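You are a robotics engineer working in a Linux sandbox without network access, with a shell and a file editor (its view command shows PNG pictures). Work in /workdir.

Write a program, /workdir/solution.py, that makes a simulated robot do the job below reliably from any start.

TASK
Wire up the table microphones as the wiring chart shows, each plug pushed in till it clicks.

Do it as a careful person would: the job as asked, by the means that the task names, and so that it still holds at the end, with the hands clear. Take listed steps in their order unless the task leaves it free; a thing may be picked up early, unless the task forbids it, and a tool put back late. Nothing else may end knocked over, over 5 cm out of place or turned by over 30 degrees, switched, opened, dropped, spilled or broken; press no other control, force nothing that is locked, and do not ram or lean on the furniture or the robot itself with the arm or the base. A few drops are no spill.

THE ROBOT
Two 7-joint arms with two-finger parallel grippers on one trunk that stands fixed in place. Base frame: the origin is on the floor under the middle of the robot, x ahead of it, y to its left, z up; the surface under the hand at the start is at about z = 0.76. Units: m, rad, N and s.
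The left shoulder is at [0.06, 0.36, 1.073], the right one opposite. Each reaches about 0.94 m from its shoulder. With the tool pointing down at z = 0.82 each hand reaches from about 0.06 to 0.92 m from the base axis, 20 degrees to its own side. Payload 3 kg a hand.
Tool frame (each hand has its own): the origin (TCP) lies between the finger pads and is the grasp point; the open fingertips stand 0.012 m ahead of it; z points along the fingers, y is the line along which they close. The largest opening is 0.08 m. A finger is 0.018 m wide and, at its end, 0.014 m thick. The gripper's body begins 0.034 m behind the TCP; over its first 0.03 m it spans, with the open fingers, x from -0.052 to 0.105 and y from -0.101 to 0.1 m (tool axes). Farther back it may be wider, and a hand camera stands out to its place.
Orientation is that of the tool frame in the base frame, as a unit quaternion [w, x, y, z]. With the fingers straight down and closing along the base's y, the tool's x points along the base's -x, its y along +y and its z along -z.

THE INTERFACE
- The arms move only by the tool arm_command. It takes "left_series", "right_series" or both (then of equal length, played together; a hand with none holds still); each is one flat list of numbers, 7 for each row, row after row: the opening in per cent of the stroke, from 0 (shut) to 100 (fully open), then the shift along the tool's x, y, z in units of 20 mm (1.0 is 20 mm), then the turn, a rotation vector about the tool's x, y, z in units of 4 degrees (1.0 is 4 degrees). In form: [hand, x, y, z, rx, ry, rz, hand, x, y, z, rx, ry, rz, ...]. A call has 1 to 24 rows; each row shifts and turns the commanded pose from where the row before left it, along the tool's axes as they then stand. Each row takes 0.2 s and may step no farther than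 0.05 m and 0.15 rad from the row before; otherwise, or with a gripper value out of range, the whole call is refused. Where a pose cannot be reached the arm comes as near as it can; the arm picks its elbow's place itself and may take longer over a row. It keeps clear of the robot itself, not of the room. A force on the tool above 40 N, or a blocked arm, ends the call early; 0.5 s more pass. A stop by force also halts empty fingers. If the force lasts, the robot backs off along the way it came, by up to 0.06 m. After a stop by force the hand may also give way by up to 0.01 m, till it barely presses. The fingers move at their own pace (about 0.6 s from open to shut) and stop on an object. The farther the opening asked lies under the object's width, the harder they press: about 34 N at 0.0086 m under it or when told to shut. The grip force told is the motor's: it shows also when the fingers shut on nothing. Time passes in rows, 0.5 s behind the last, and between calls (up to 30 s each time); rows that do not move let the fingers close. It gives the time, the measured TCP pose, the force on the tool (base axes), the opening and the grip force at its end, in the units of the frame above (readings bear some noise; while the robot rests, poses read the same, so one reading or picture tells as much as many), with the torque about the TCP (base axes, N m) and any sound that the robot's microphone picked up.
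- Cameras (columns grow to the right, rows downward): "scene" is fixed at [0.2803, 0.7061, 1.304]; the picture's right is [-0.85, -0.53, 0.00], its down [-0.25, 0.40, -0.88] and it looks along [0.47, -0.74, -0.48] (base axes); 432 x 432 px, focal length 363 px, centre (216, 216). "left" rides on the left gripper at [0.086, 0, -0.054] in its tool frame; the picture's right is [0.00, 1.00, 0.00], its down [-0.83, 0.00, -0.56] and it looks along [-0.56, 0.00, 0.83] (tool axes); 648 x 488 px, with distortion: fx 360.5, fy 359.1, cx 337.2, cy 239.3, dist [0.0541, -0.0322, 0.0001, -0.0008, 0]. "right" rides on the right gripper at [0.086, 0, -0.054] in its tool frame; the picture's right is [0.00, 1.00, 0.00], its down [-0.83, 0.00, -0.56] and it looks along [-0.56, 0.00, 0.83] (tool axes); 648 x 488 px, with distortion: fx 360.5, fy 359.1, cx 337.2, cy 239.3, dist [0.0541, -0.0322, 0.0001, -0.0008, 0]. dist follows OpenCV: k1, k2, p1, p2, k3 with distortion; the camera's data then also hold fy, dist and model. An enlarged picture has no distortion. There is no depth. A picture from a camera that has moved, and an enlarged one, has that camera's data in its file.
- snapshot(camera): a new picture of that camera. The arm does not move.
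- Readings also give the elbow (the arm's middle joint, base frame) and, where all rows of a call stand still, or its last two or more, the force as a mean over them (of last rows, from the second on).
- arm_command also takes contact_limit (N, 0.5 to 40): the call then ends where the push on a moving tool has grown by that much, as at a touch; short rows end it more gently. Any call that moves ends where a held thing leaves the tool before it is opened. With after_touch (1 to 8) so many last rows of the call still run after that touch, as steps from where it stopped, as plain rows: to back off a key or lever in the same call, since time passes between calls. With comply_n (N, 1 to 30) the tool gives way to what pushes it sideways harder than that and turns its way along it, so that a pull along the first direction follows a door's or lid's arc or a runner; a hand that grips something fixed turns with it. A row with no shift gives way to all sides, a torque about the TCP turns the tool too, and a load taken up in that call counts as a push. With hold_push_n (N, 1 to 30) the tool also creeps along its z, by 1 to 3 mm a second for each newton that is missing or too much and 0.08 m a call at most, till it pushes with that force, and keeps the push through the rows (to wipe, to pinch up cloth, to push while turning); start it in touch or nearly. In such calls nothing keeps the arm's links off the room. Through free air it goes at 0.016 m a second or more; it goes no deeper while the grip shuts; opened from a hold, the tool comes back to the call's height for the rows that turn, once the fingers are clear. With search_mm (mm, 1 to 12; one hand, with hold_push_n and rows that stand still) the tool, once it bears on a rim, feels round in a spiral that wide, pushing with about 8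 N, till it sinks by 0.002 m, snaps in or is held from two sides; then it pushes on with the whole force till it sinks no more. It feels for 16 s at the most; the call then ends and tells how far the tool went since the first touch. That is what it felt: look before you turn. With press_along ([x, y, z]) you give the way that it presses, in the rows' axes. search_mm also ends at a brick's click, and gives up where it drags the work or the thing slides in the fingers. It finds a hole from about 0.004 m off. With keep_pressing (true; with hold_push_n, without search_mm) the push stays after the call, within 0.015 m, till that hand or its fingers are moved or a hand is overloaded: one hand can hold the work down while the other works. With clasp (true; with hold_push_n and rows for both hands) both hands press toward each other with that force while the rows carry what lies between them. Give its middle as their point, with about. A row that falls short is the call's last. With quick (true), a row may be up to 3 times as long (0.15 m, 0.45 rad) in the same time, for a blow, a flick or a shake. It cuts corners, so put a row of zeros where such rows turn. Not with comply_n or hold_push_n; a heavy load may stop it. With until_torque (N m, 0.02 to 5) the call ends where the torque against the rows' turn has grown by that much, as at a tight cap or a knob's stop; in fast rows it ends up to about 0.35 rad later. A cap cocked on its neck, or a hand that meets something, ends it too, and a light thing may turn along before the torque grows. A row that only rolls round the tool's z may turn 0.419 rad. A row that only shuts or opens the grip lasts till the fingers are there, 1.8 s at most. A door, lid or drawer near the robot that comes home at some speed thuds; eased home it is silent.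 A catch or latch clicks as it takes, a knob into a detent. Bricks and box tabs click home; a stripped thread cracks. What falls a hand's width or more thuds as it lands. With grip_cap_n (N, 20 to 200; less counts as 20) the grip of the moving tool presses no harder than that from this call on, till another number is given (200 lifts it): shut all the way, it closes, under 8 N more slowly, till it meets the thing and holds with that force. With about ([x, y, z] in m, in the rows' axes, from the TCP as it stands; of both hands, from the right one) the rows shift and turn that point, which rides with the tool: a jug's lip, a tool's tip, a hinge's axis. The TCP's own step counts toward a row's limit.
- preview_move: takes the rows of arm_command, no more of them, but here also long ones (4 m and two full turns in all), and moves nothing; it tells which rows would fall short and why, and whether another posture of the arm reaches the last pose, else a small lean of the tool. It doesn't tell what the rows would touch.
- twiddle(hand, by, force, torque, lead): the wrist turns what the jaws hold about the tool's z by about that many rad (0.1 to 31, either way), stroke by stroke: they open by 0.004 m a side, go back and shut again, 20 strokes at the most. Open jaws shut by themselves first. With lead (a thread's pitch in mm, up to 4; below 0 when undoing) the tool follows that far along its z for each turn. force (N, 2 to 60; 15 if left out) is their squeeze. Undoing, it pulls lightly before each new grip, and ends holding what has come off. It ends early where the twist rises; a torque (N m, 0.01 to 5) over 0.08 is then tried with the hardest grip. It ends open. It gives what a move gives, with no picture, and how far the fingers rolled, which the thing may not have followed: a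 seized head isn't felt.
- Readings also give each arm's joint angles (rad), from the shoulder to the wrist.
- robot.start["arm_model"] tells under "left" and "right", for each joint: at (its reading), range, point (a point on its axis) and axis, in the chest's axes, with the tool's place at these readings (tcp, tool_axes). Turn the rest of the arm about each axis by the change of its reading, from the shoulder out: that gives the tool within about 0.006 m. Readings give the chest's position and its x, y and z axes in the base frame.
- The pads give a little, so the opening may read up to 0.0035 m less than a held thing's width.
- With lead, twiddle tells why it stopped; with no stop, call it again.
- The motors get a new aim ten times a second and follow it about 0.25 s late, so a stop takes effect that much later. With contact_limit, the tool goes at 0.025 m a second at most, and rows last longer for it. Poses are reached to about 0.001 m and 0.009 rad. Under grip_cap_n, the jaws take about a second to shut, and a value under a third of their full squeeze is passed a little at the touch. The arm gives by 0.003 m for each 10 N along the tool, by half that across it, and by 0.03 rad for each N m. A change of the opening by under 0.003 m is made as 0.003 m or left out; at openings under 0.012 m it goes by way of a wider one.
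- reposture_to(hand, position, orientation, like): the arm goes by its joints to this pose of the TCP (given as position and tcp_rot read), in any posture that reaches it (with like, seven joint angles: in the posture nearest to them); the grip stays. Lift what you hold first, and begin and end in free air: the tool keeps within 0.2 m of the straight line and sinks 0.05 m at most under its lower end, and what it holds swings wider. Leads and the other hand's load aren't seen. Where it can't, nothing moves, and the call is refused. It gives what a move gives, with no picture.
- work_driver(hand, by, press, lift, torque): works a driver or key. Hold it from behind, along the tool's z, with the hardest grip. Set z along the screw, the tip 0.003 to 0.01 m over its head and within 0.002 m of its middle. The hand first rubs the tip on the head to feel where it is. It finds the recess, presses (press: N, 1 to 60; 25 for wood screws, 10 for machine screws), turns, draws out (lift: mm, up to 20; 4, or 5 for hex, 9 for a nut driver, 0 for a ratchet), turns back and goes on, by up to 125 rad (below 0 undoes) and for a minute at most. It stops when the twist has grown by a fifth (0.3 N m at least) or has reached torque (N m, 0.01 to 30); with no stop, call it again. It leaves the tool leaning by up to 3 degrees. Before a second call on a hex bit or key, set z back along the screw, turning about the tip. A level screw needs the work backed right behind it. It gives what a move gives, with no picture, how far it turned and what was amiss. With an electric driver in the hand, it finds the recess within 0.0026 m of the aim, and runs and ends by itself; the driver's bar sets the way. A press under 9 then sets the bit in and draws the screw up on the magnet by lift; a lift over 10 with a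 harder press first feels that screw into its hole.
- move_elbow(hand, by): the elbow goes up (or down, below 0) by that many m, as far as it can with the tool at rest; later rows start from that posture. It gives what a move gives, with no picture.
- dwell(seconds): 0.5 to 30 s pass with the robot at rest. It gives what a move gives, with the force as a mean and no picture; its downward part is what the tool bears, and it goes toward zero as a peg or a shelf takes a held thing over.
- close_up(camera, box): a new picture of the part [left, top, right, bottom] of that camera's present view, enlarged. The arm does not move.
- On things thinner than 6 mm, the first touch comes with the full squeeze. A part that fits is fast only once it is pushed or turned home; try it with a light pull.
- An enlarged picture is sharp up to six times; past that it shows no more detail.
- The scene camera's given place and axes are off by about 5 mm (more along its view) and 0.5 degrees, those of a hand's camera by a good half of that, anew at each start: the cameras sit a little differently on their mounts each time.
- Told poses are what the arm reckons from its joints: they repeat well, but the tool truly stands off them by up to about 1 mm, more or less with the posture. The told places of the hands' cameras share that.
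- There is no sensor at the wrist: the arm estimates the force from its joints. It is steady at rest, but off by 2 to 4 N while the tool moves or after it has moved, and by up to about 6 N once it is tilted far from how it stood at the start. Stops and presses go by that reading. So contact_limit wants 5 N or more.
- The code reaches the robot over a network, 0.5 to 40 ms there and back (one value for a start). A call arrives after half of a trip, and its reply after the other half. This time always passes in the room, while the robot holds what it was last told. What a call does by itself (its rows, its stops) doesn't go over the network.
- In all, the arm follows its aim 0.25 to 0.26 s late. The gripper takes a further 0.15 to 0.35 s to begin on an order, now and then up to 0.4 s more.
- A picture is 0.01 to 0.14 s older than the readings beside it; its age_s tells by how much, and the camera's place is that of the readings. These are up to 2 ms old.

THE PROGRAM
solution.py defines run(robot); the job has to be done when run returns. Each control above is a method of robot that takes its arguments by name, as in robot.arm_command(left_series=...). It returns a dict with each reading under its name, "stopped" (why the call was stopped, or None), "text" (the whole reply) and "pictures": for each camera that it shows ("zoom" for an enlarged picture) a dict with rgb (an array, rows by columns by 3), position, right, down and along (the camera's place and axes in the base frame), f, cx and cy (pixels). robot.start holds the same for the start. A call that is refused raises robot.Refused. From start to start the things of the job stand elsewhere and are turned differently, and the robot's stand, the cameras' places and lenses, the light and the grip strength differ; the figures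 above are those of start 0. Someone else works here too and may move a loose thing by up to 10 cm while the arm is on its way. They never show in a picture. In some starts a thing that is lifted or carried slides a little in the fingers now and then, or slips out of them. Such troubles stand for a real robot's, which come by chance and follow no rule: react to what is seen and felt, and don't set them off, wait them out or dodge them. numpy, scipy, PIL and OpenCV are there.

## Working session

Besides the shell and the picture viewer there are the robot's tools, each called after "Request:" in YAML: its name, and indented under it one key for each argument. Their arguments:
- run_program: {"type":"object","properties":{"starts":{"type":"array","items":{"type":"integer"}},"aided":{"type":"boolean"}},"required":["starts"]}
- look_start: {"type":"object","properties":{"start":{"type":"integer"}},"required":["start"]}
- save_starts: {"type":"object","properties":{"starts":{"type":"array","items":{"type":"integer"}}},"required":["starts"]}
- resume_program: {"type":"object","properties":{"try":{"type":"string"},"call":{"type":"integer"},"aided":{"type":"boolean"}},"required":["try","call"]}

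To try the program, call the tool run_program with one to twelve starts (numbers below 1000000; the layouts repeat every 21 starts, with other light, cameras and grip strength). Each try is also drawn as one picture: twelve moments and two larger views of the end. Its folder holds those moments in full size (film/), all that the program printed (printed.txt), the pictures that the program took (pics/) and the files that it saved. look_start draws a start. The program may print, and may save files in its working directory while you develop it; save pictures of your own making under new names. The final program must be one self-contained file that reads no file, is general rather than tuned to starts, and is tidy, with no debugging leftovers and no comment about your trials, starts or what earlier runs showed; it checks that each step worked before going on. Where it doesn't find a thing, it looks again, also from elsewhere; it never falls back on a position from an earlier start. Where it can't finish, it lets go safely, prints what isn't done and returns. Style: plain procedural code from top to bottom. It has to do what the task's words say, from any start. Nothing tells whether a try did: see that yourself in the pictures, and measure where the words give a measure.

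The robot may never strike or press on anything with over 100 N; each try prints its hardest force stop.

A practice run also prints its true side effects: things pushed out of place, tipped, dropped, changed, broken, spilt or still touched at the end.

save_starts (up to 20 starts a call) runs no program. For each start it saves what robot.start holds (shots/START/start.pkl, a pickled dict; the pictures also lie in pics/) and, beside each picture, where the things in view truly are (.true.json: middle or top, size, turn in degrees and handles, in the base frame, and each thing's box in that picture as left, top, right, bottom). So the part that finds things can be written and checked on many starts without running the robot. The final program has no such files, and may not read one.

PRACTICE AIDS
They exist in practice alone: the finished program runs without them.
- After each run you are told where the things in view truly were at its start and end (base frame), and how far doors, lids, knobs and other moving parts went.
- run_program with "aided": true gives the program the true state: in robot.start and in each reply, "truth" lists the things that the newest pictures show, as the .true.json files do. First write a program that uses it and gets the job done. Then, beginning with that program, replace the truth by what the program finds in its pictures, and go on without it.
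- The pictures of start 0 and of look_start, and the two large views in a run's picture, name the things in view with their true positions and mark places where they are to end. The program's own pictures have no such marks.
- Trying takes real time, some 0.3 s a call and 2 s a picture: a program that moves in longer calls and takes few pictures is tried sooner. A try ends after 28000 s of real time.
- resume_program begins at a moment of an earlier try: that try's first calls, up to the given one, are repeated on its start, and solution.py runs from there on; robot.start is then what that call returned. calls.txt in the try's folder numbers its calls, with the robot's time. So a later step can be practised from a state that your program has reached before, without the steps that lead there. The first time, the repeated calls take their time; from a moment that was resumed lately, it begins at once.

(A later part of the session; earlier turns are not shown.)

View /workdir/v/h0.png

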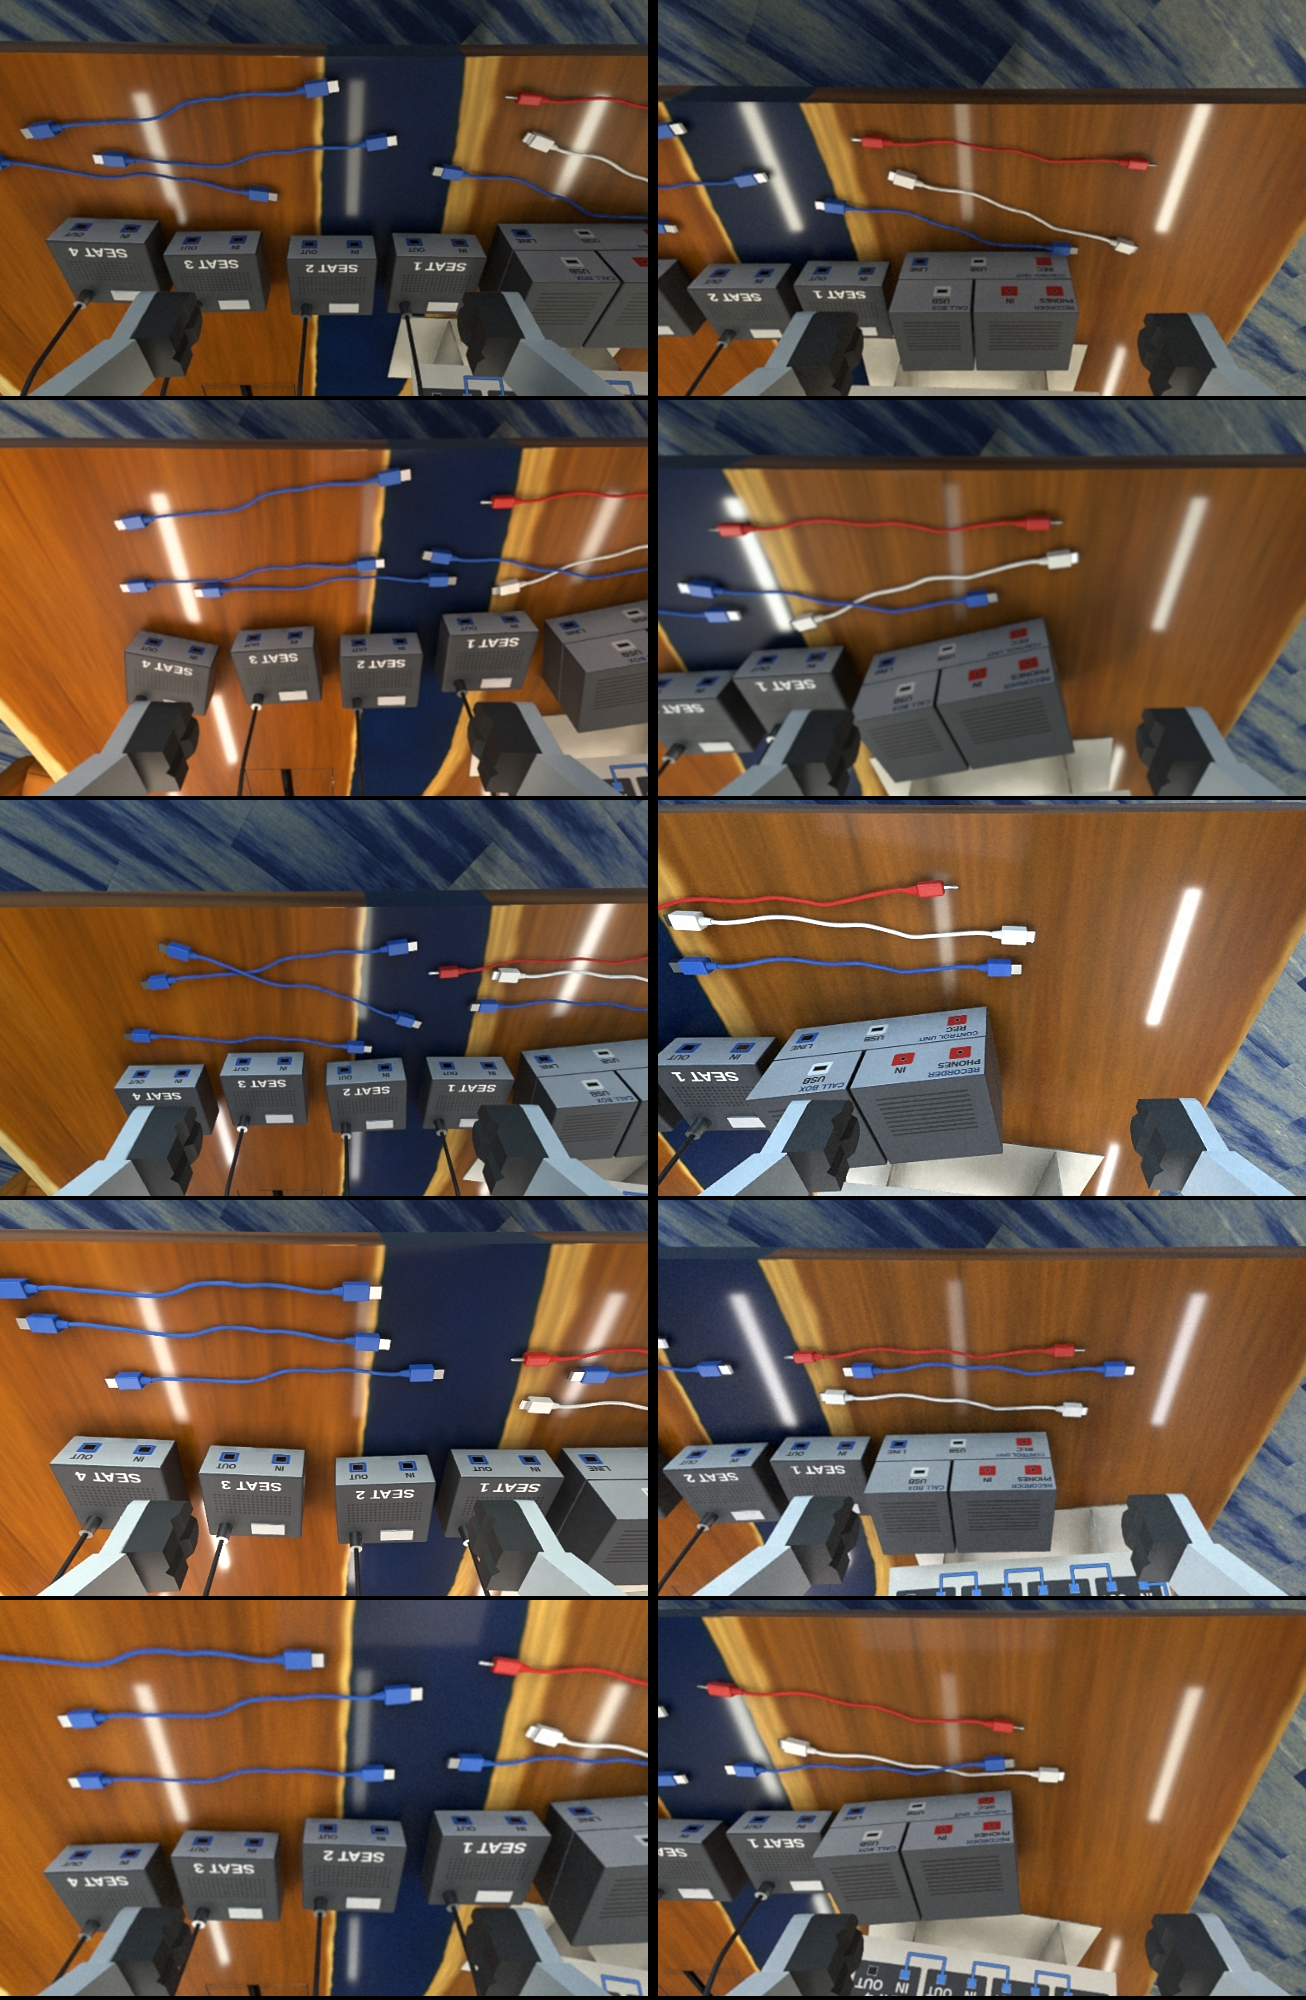

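View /workdir/v/h1.png

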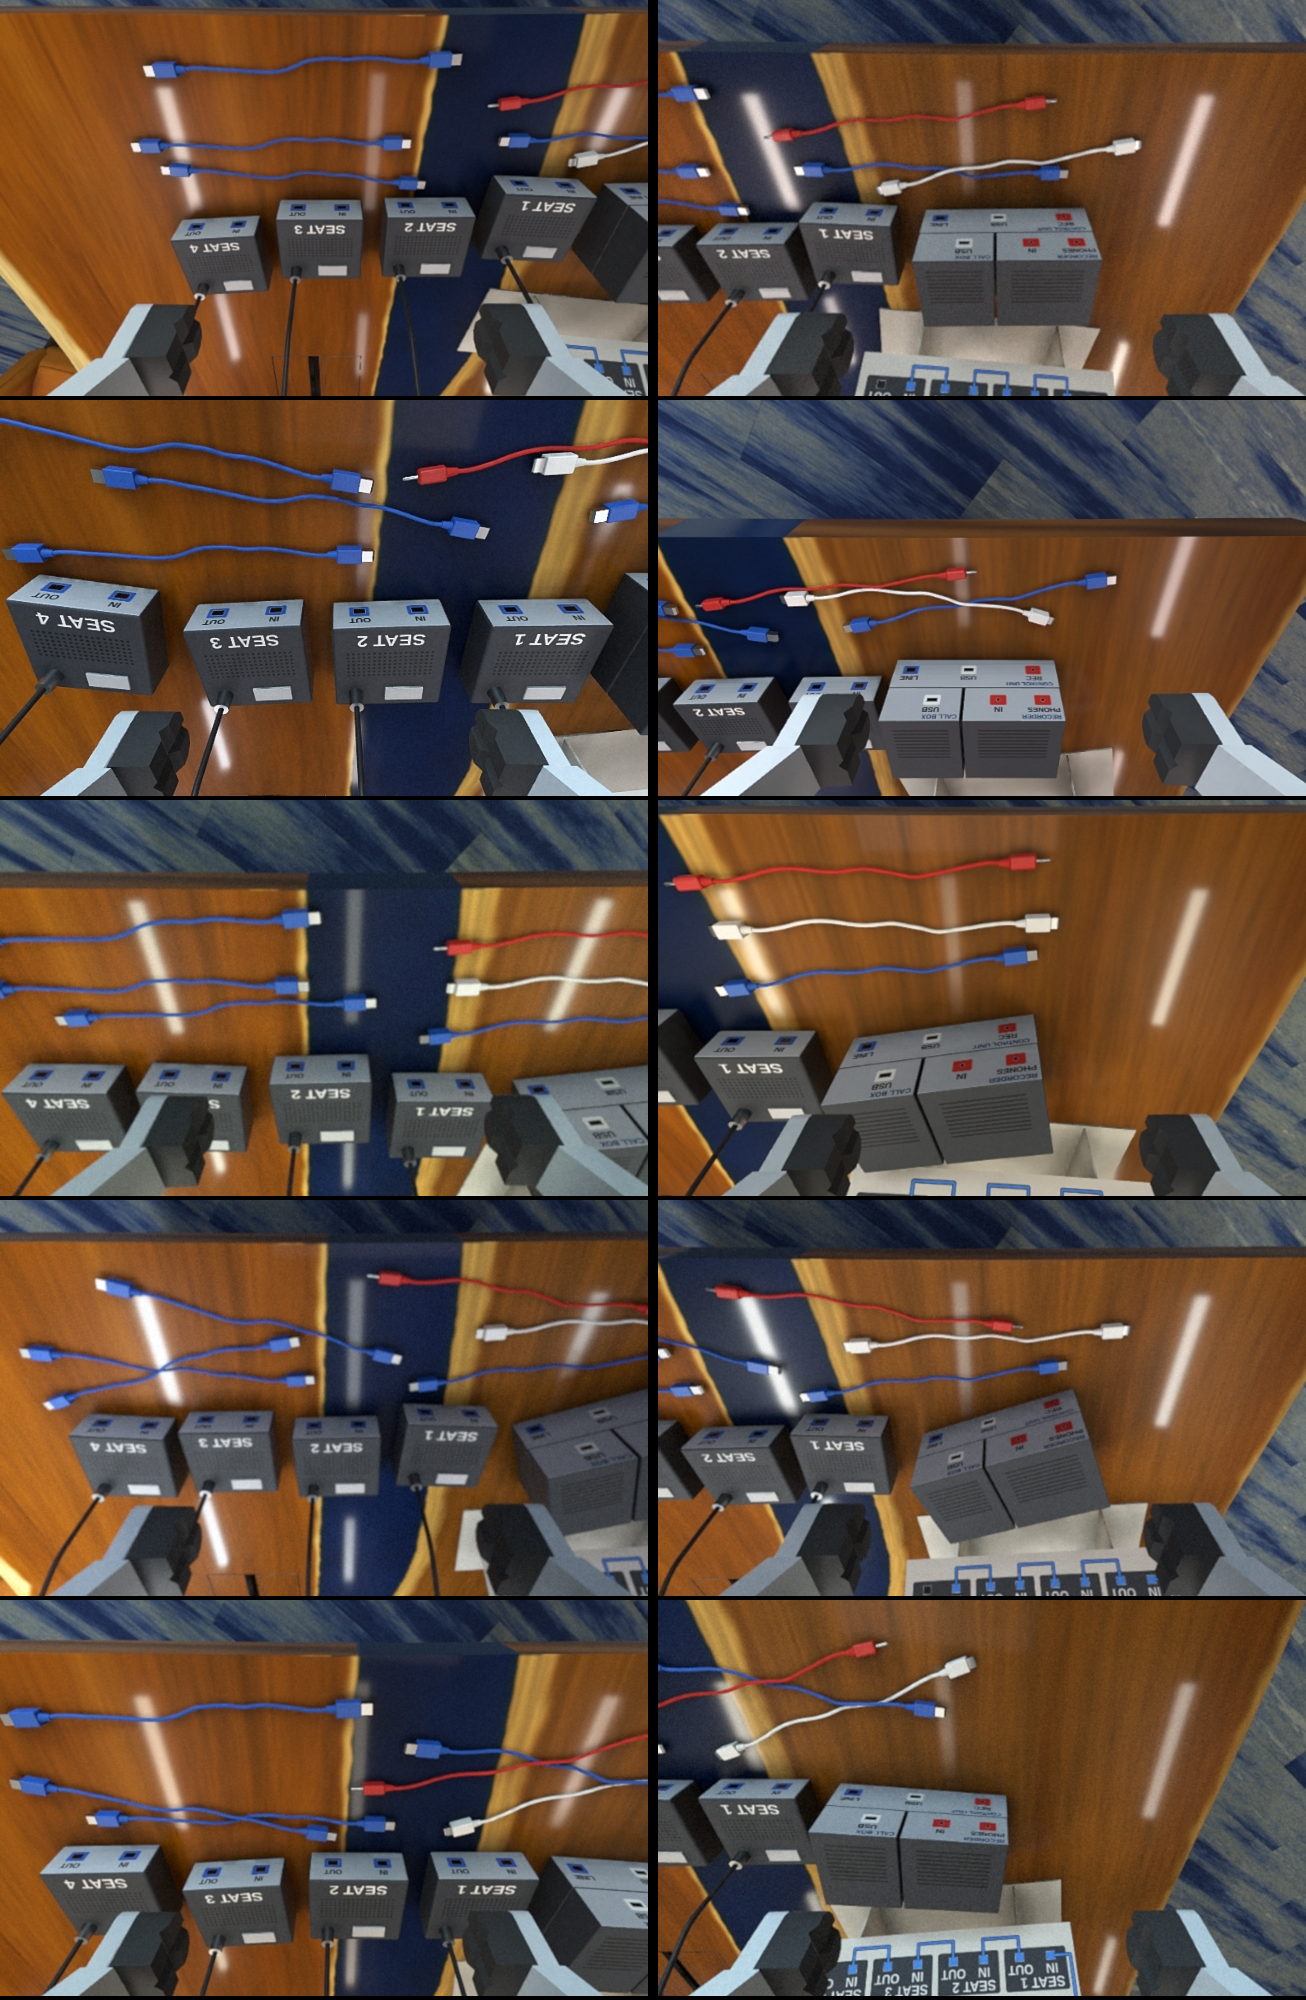

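View /workdir/v/h3.png

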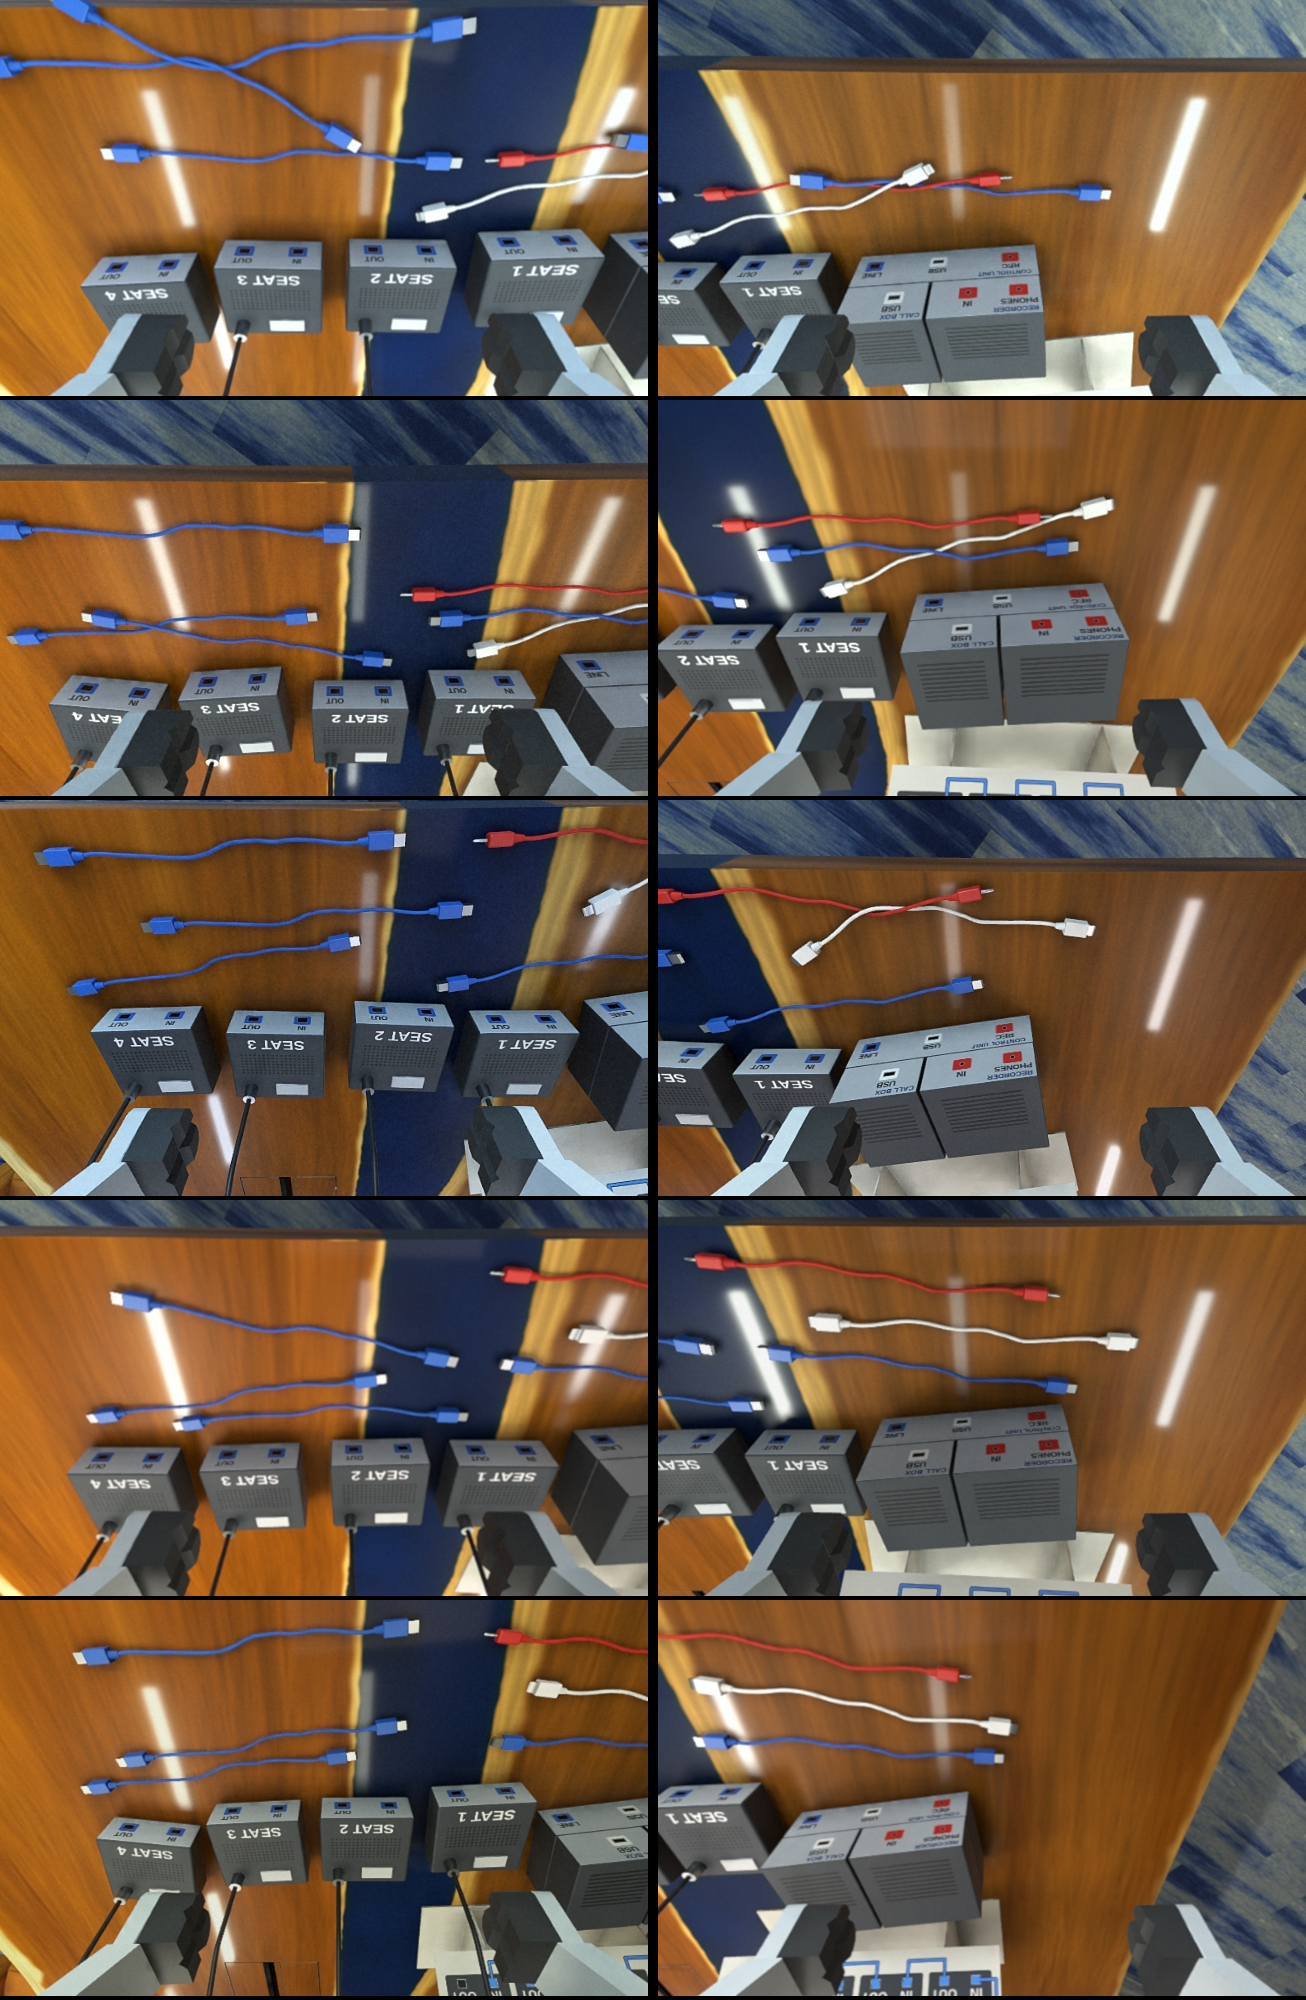

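```bash
cd /workdir; mkdir -p dev; cat > dev/lib0.py <<'E'
import numpy as np, cv2, pickle
from scipy.spatial.transform import Rotation as Rot
S = {}
def begin(robot):
    S['robot']=robot; S['r']=robot.start; S['grip']={'left':100,'right':100}; S['n']=0
def note(r):
    S['r']=r; return r
def pose(h):
    r=S['r']; q=r[h+'_tcp_rot']
    return np.array(r[h+'_position'],float), Rot.from_quat([q[1],q[2],q[3],q[0]]).as_matrix()
def frame(yaw,tilt,flip=False):
    # heading yaw (deg, 0=+x); fingers lean toward the heading by tilt; flip: camera on the heading's side
    a=np.radians(yaw); t=np.radians(tilt)
    d=np.array([np.cos(a),np.sin(a),0]); up=np.array([0,0,1.])
    z=d*np.sin(t)-up*np.cos(t); x=-(d*np.cos(t)+up*np.sin(t))
    if flip: x=-x
    return np.column_stack([x,np.cross(z,x),z])
def rows_to(p0,R0,p1,R1,g,step=0.04,turn=0.13):
    rv=Rot.from_matrix(R0.T@R1).as_rotvec()
    n=max(1,int(np.ceil(max(np.linalg.norm(p1-p0)/step,np.linalg.norm(rv)/turn))))
    out=[];R=R0
    for i in range(n):
        out.append([g,*(R.T@(p1-p0)/n/0.02),*(np.degrees(rv/n)/4)])
        R=R@Rot.from_rotvec(rv/n).as_matrix()
    return out
def play(h,rows,**kw):
    for i in range(0,len(rows),24):
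        r=note(S['robot'].arm_command(**{h+'_series':[float(v) for row in rows[i:i+24] for v in row]},**kw))
        if r['stopped']: print('STOP',r['stopped']); break
    return r
def move(h,p,R=None,g=None,step=0.04,**kw):
    p0,R0=pose(h)
    if R is None: R=R0
    if g is not None: S['grip'][h]=g
    r=play(h,rows_to(p0,R0,np.array(p,float),R,S['grip'][h],step),**kw)
    p1,R1=pose(h)
    print('move',h,np.round(p,4),'err',np.round((p1-p)*1000,1),np.round(np.degrees(Rot.from_matrix(R1@R.T).as_rotvec()),2),'F',r[h+'_force'],'q',r[h+'_joint angles'],'t',r['t'])
    return r
def grip(h,g,**kw):
    S['grip'][h]=g
    return play(h,[[g,0,0,0,0,0,0]],**kw)
def keep(name,pic):
    pickle.dump(pic,open(name+'.pkl','wb'))
    cv2.imwrite(name+'.png',pic['rgb'][:,:,::-1])
def snap(cam,name=None):
    p=note(S['robot'].snapshot(camera=cam))['pictures'][cam]
    if name: keep(name,p)
    return p
def zoom(cam,box,name=None):
    p=note(S['robot'].close_up(camera=cam,box=[int(b) for b in box]))['pictures']['zoom']
    if name: keep(name,p)
    return p
def project(pic,P):
    d=np.array(P,float)-pic['position']
    x=d@pic['right']/(d@pic['along']); y=d@pic['down']/(d@pic['along'])
    if 'dist' in pic:
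        k1,k2,p1,p2,k3=pic['dist']; r2=x*x+y*y; s=1+k1*r2+k2*r2*r2+k3*r2**3
        x,y=x*s+2*p1*x*y+p2*(r2+2*x*x), y*s+p1*(r2+2*y*y)+2*p2*x*y
    return np.stack([pic['cx']+pic['f']*x,pic['cy']+pic.get('fy',pic['f'])*y],-1)
E
cat > dev/e1.py <<'E'
def run(robot):
    begin(robot)
    p=zoom('scene',[0,80,170,250],'chart'); print({k:v for k,v in p.items() if k!='rgb'},p['rgb'].shape, list(S['r'].keys()))
    print(S['r']['text'])
    r=move('left',[0.70,0.15,0.90],frame(0,0))
    print(r['text'], list(r['pictures']))
    pic=snap('left','l1')
    zoom('left',[200,200,480,400],'l1z')
    r=move('left',[0.66,0.02,0.83],frame(0,0))
    pic=snap('left','l2')
    for n,P in (('w',[0.648,0.031,0.766]),('b',[0.691,-0.07,0.766]),('r',[0.594,-0.002,0.766])):
        u,v=project(pic,P)
        try: zoom('left',[u-70,v-70,u+70,v+70],'plug_'+n)
        except robot.Refused as e: print(e)
    r=move('left',[0.72,0.15,0.84],frame(0,20))
    pic=snap('left','l3')
    zoom('left',[100,100,400,325],'l3z')
    zoom('left',[300,100,600,325],'l3z2')
    r=move('right',[0.72,-0.25,0.84],frame(0,20))
    pic=snap('right','r3')
    zoom('right',[200,100,500,325],'r3z')
    snap('scene','sc')
E
cat dev/lib0.py dev/e1.py > solution.py
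```

```text
(no output)
```

Request:
run_program:
  starts: [0]
  aided: true

```text
start 0: the program crashed; ended at 0 s after 1 calls; force stops 0; side effects: none; picture: runs/003_start0/film.png
truly, at the start (base frame, m): red audio lead middle [0.609, 0.162, 0.763]; red audio plug middle [0.624, 0.326, 0.766], turned -5.0 degrees; red audio plug middle [0.594, -0.002, 0.766], turned 175.0 degrees; white usb lead middle [0.705, 0.183, 0.763]; white usb plug middle [0.761, 0.335, 0.766], turned -20.0 degrees; white usb plug middle [0.648, 0.031, 0.766], turned 160.0 degrees; blue network lead middle [0.733, 0.087, 0.763]; blue network plug middle [0.767, 0.246, 0.766], turned -4.0 degrees; blue network plug middle [0.691, -0.07, 0.766], turned 170.0 degrees; blue network lead middle [0.701, -0.482, 0.763]; blue network plug middle [0.725, -0.319, 0.766], turned -9.0 degrees; blue network plug middle [0.677, -0.645, 0.766], turned 171.0 degrees; blue network lead middle [0.609, -0.4, 0.763]; blue network plug middle [0.582, -0.238, 0.766], turned 9.0 degrees; blue network plug middle [0.635, -0.563, 0.766], turned -171.0 degrees; blue network lead middle [0.671, -0.33, 0.763]
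truly, at the end (base frame, m): red audio lead middle [0.609, 0.162, 0.763]; red audio plug middle [0.624, 0.326, 0.766], turned -5.0 degrees; red audio plug middle [0.594, -0.002, 0.766], turned 175.0 degrees; white usb lead middle [0.705, 0.183, 0.763]; white usb plug middle [0.761, 0.335, 0.766], turned -20.0 degrees; white usb plug middle [0.648, 0.031, 0.766], turned 160.0 degrees; blue network lead middle [0.733, 0.087, 0.763]; blue network plug middle [0.767, 0.246, 0.766], turned -4.0 degrees; blue network plug middle [0.691, -0.07, 0.766], turned 170.0 degrees; blue network lead middle [0.701, -0.482, 0.763]; blue network plug middle [0.725, -0.319, 0.766], turned -9.0 degrees; blue network plug middle [0.677, -0.645, 0.766], turned 171.0 degrees; blue network lead middle [0.609, -0.4, 0.763]; blue network plug middle [0.582, -0.238, 0.766], turned 9.0 degrees; blue network plug middle [0.635, -0.563, 0.766], turned -171.0 degrees; blue network lead middle [0.671, -0.33, 0.763]
{'position': array([0.2803, 0.7061, 1.304 ]), 'right': array([-0.8462, -0.5329,  0.    ]), 'down': array([-0.2547,  0.4045, -0.8783]), 'along': array([ 0.468 , -0.7432, -0.4781]), 'f': 922.7, 'cx': 548.9, 'cy': 345.6, 'age_s': 0.074} (432, 432, 3) ['stopped', 'text', '2.54 times; it has an f, cx and cy of its own', 'truth', 'pictures']
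2.54 times; it has an f, cx and cy of its own
Traceback (most recent call last):
  File "solution.py", line 64, in run
    r=move('left',[0.70,0.15,0.90],frame(0,0))
  File "solution.py", line 32, in move
    p0,R0=pose(h)
          ~~~~^^^
  File "solution.py", line 9, in pose
    r=S['r']; q=r[h+'_tcp_rot']
                ~^^^^^^^^^^^^^^
KeyError: 'left_tcp_rot'
```

```bash
cd /workdir; sed -i "s/    S\['r'\]=r; return r/    S['r']={**S['r'],**r}; return r/" dev/lib0.py; cat dev/lib0.py dev/e1.py > solution.py
```

```text
(no output)
```

Request:
run_program:
  starts: [0]
  aided: true

```text
start 0: the program ran to its end; ended at 9 s after 17 calls; force stops 0; side effects: none; picture: runs/004_start0/film.png
truly, at the start (base frame, m): red audio lead middle [0.609, 0.162, 0.763]; red audio plug middle [0.624, 0.326, 0.766], turned -5.0 degrees; red audio plug middle [0.594, -0.002, 0.766], turned 175.0 degrees; white usb lead middle [0.705, 0.183, 0.763]; white usb plug middle [0.761, 0.335, 0.766], turned -20.0 degrees; white usb plug middle [0.648, 0.031, 0.766], turned 160.0 degrees; blue network lead middle [0.733, 0.087, 0.763]; blue network plug middle [0.767, 0.246, 0.766], turned -4.0 degrees; blue network plug middle [0.691, -0.07, 0.766], turned 170.0 degrees; blue network lead middle [0.701, -0.482, 0.763]; blue network plug middle [0.725, -0.319, 0.766], turned -9.0 degrees; blue network plug middle [0.677, -0.645, 0.766], turned 171.0 degrees; blue network lead middle [0.609, -0.4, 0.763]; blue network plug middle [0.582, -0.238, 0.766], turned 9.0 degrees; blue network plug middle [0.635, -0.563, 0.766], turned -171.0 degrees; blue network lead middle [0.671, -0.33, 0.763]
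truly, at the end (base frame, m): red audio lead middle [0.609, 0.162, 0.763]; red audio plug middle [0.624, 0.326, 0.766], turned -5.0 degrees; red audio plug middle [0.594, -0.002, 0.766], turned 175.0 degrees; white usb lead middle [0.705, 0.183, 0.763]; white usb plug middle [0.761, 0.335, 0.766], turned -20.0 degrees; white usb plug middle [0.648, 0.031, 0.766], turned 160.0 degrees; blue network lead middle [0.733, 0.087, 0.763]; blue network plug middle [0.767, 0.246, 0.766], turned -4.0 degrees; blue network plug middle [0.691, -0.07, 0.766], turned 170.0 degrees; blue network lead middle [0.701, -0.482, 0.763]; blue network plug middle [0.725, -0.319, 0.766], turned -9.0 degrees; blue network lead middle [0.609, -0.4, 0.763]; blue network plug middle [0.582, -0.238, 0.766], turned 9.0 degrees; blue network lead middle [0.671, -0.33, 0.763]; blue network plug middle [0.648, -0.167, 0.766], turned 11.0 degrees; control unit middle [0.842, 0.134, 0.817], turned -90.0 degrees
{'position': array([0.2803, 0.7061, 1.304 ]), 'right': array([-0.8462, -0.5329,  0.    ]), 'down': array([-0.2547,  0.4045, -0.8783]), 'along': array([ 0.468 , -0.7432, -0.4781]), 'f': 922.7, 'cx': 548.9, 'cy': 345.6, 'age_s': 0.074} (432, 432, 3) ['stopped', 'text', 't', 'left_position', 'left_tcp_rot', 'left_force', 'left_ft_torque', 'left_opening', 'left_grasp_force', 'left_joint angles', 'left_elbow', 'right_position', 'right_tcp_rot', 'right_force', 'right_ft_torque', 'right_opening', 'right_grasp_force', 'right_joint angles', 'right_elbow', 'chest position', 'chest axes', 'truth', 'pictures', 'arm_model', '2.54 times; it has an f, cx and cy of its own']
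2.54 times; it has an f, cx and cy of its own
move left [0.7  0.15 0.9 ] err [-0.3  0.8  0.9] [ 0.    0.   -0.11] F [0.3, 0.8, -0.2] q [0.264, 0.569, 0.061, 1.71, -0.044, 0.864, 0.342] t 2.9
t: 2.9
left_position: [0.6997, 0.1508, 0.9009]
left_tcp_rot: [0.0, 0.001, 1.0, 0.0]
left_force: [0.3, 0.8, -0.2]
left_ft_torque: [-0.11, 0.03, -0.18]
left_opening: 0.08
left_grasp_force: 0.1
left_joint angles: [0.264, 0.569, 0.061, 1.71, -0.044, 0.864, 0.342]
left_elbow: [0.2902, 0.2931, 1.2949]
right_position: [0.5458, -0.2194, 1.1106]
right_tcp_rot: [0.0, 0.0, 1.0, 0.0]
right_force: [1.3, -0.4, -0.1]
right_ft_torque: [0.05, 0.21, -0.04]
right_opening: 0.08
right_grasp_force: 0.1
right_joint angles: [0.187, -0.155, 0.091, 2.142, 0.016, 1.154, 0.271]
right_elbow: [0.0908, -0.347, 1.398]
left joints allow a turn about the tool's z of: [4.363, -2.269]
chest position: [-0.0001, 0.0, 1.073]
chest axes: [[1.0, 0.0, 0.0], [0.0, 1.0, 0.0], [0.0, 0.0, 1.0]] []
move left [0.66 0.02 0.83] err [-0.8 -1.   0.3] [ 0.11  0.   -0.11] F [0.0, 0.6, -0.5] q [0.447, 0.737, 0.08, 1.627, -0.079, 0.784, 0.56] t 4.5
move left [0.72 0.15 0.84] err [ 0.8  0.2 -1.3] [-0.04  0.19  0.23] F [-0.4, -0.9, 0.6] q [0.377, 0.651, -0.077, 1.881, -0.216, 0.288, 0.524] t 6.7
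move right [ 0.72 -0.25  0.84] err [ 0.1 -0.5  0.1] [-0.09 -0.15 -0.13] F [0.0, -1.2, 1.1] q [0.182, 0.593, -0.03, 1.993, -0.192, 0.213, 0.344] t 9.1
```

```bash
cd /workdir; ls runs/004_start0 runs/004_start0/pics; cat runs/004_start0/calls.txt; cat > dev/mont.py <<'E'
import sys
from PIL import Image, ImageDraw
out,cols=sys.argv[1],int(sys.argv[2]); sc=float(sys.argv[3]); fs=sys.argv[4:]
ims=[Image.open(f).convert('RGB') for f in fs]
w=max(i.size[0] for i in ims); h=max(i.size[1] for i in ims)
w=int(w*sc);h=int(h*sc)
M=Image.new('RGB',(w*cols,h*((len(ims)+cols-1)//cols)))
for k,(i,f) in enumerate(zip(ims,fs)):
    i=i.resize((int(i.size[0]*sc),int(i.size[1]*sc)),Image.LANCZOS)
    ImageDraw.Draw(i).text((3,3),f.split('/')[-1],fill=(0,255,0))
    M.paste(i,((k%cols)*w,(k//cols)*h))
M.save(out)
E
cd runs/004_start0; python3 ../../dev/mont.py ../../v/a.png 3 1 chart.png l1.png l1z.png l2.png plug_w.png plug_b.png plug_r.png l3.png l3z.png l3z2.png r3z.png sc.png
```

```text
runs/004_start0:
calls.txt
chart.pkl
chart.png
film
film.png
l1.pkl
l1.png
l1z.pkl
l1z.png
l2.pkl
l2.png
l3.pkl
l3.png
l3z.pkl
l3z.png
l3z2.pkl
l3z2.png
pics
plug_b.pkl
plug_b.png
plug_r.pkl
plug_r.png
plug_w.pkl
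plug_w.png
printed.txt
r3.pkl
r3.png
r3z.pkl
r3z.png
sc.pkl
sc.png
solution.py

runs/004_start0/pics:
000_left.json
000_left.png
000_right.json
000_right.png
000_scene.json
000_scene.png
001_zoom.json
001_zoom.png
003_left.json
003_left.png
004_zoom.json
004_zoom.png
006_left.json
006_left.png
007_zoom.json
007_zoom.png
008_zoom.json
008_zoom.png
009_zoom.json
009_zoom.png
012_left.json
012_left.png
013_zoom.json
013_zoom.png
014_zoom.json
014_zoom.png
016_right.json
016_right.png
017_zoom.json
017_zoom.png
018_scene.json
018_scene.png
1 0.0 s close_up
2 2.9 s arm_command
3 3.0 s snapshot
4 3.0 s close_up
5 4.5 s arm_command
6 4.5 s snapshot
7 4.5 s close_up
8 4.5 s close_up
9 4.6 s close_up
10 6.7 s arm_command
11 6.7 s snapshot
12 6.7 s close_up
13 6.8 s close_up
14 9.1 s arm_command
15 9.1 s snapshot
16 9.1 s close_up
17 9.2 s snapshot
```

View /workdir/v/a.png

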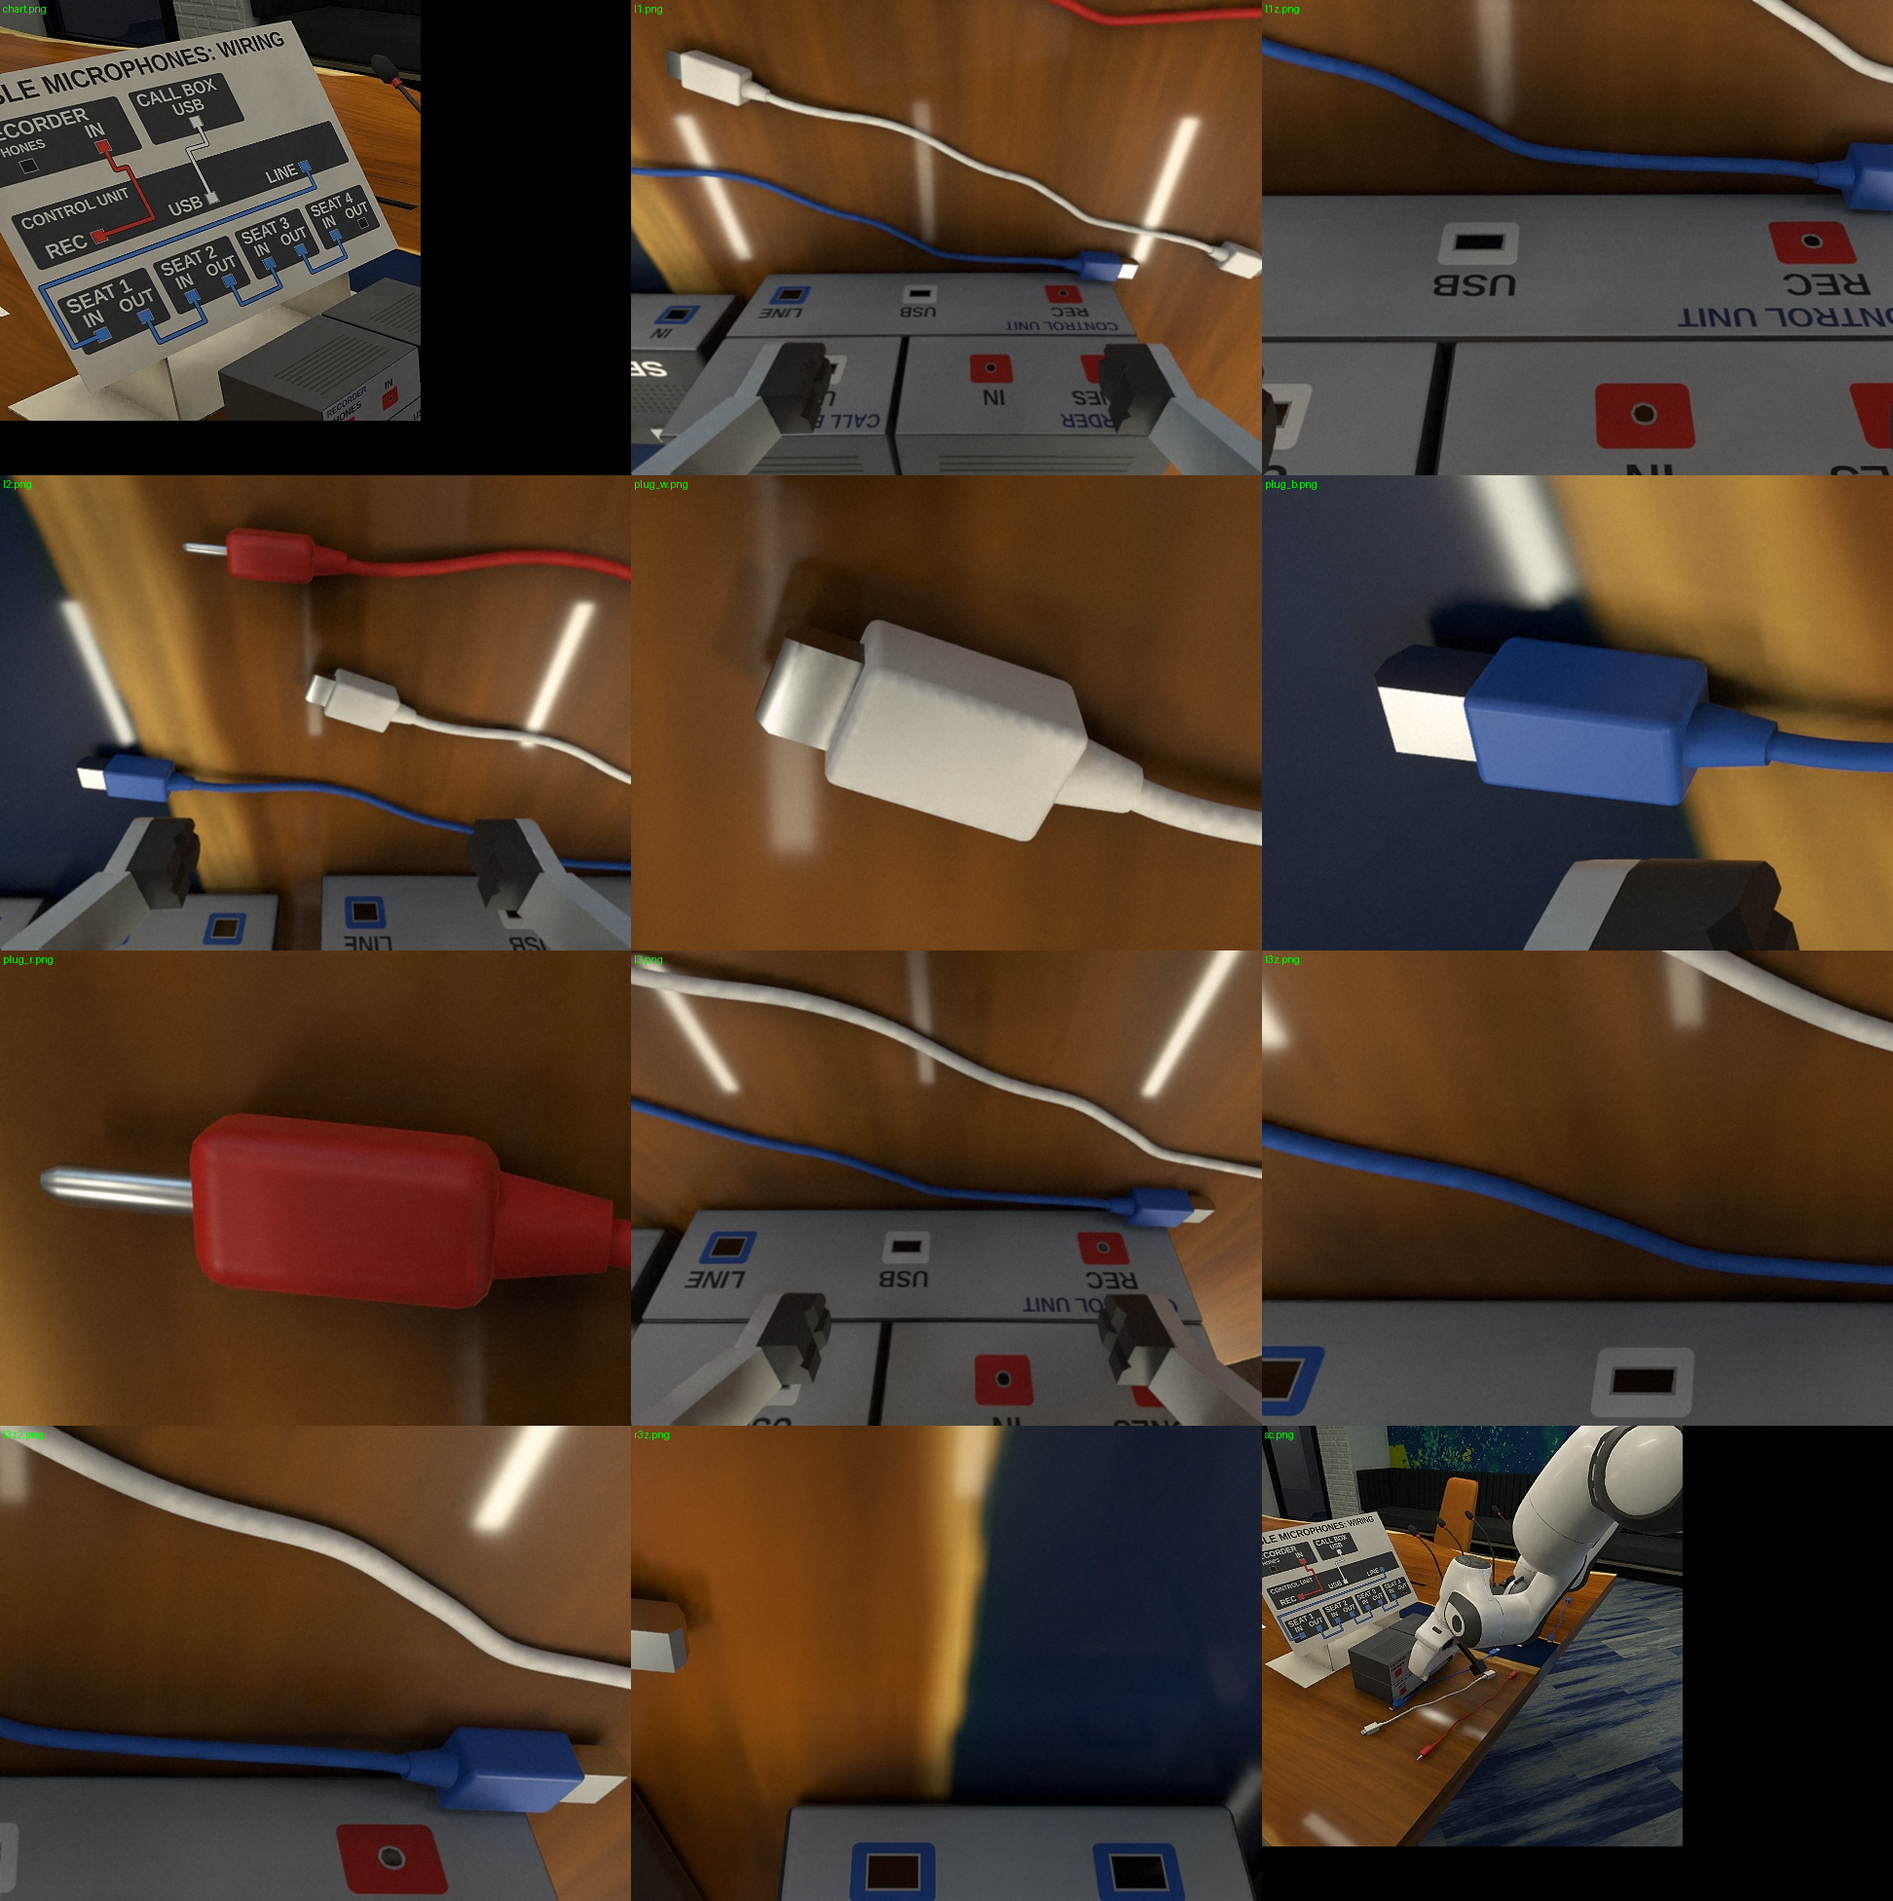

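```bash
cd /workdir; cat > dev/e2.py <<'E'
def run(robot):
    begin(robot)
    k=0
    def shot(h,tag):
        p=snap(h,f'{tag}')
        pickle.dump(S['r'].get('truth'),open(tag+'_truth.pk','wb'))
        return p
    def zs(h,p,tag,pts,half=60):
        for j,P in enumerate(pts):
            u,v=project(p,P)
            if half<u<648-half and half<v<488-half:
                zoom(h,[u-half*4/3,v-half,u+half*4/3,v+half],f'{tag}_z{j}')
    socks=[[0.79,0.05,0.783],[0.79,0.135,0.783],[0.79,0.22,0.783],[0.79,0.08,0.838],[0.79,0.17,0.838],[0.79,0.22,0.838]]
    for i,(P,yaw,tilt) in enumerate([([0.70,0.134,0.88],0,30),([0.70,0.05,0.86],25,25),([0.70,0.22,0.86],-25,25),([0.62,0.134,0.95],0,15),([0.72,0.134,0.92],0,0)]):
        move('left',P,frame(yaw,tilt))
        p=shot('left',f'L{i}')
        if i<3: zs('left',p,f'L{i}',socks,45)
    print(S['r']['truth'])
    move('left',[0.55,0.35,1.05],frame(0,0))
    for i,(P,yaw,tilt) in enumerate([([0.70,-0.20,0.86],0,25),([0.70,-0.30,0.86],25,25),([0.70,-0.1,0.86],-25,25),([0.62,-0.25,0.95],0,15),([0.70,-0.4,0.92],0,0)]):
        move('right',P,frame(yaw,tilt))
        p=shot('right',f'R{i}')
    print([t for t in S['r']['truth']['things'] if 'plug' not in t['name'] and 'lead' not in t['name']] if isinstance(S['r']['truth'],dict) else [t for t in S['r']['truth'] if 'plug' not in t['name'] and 'lead' not in t['name']])
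E
cat dev/lib0.py dev/e2.py > solution.py
```

```text
(no output)
```

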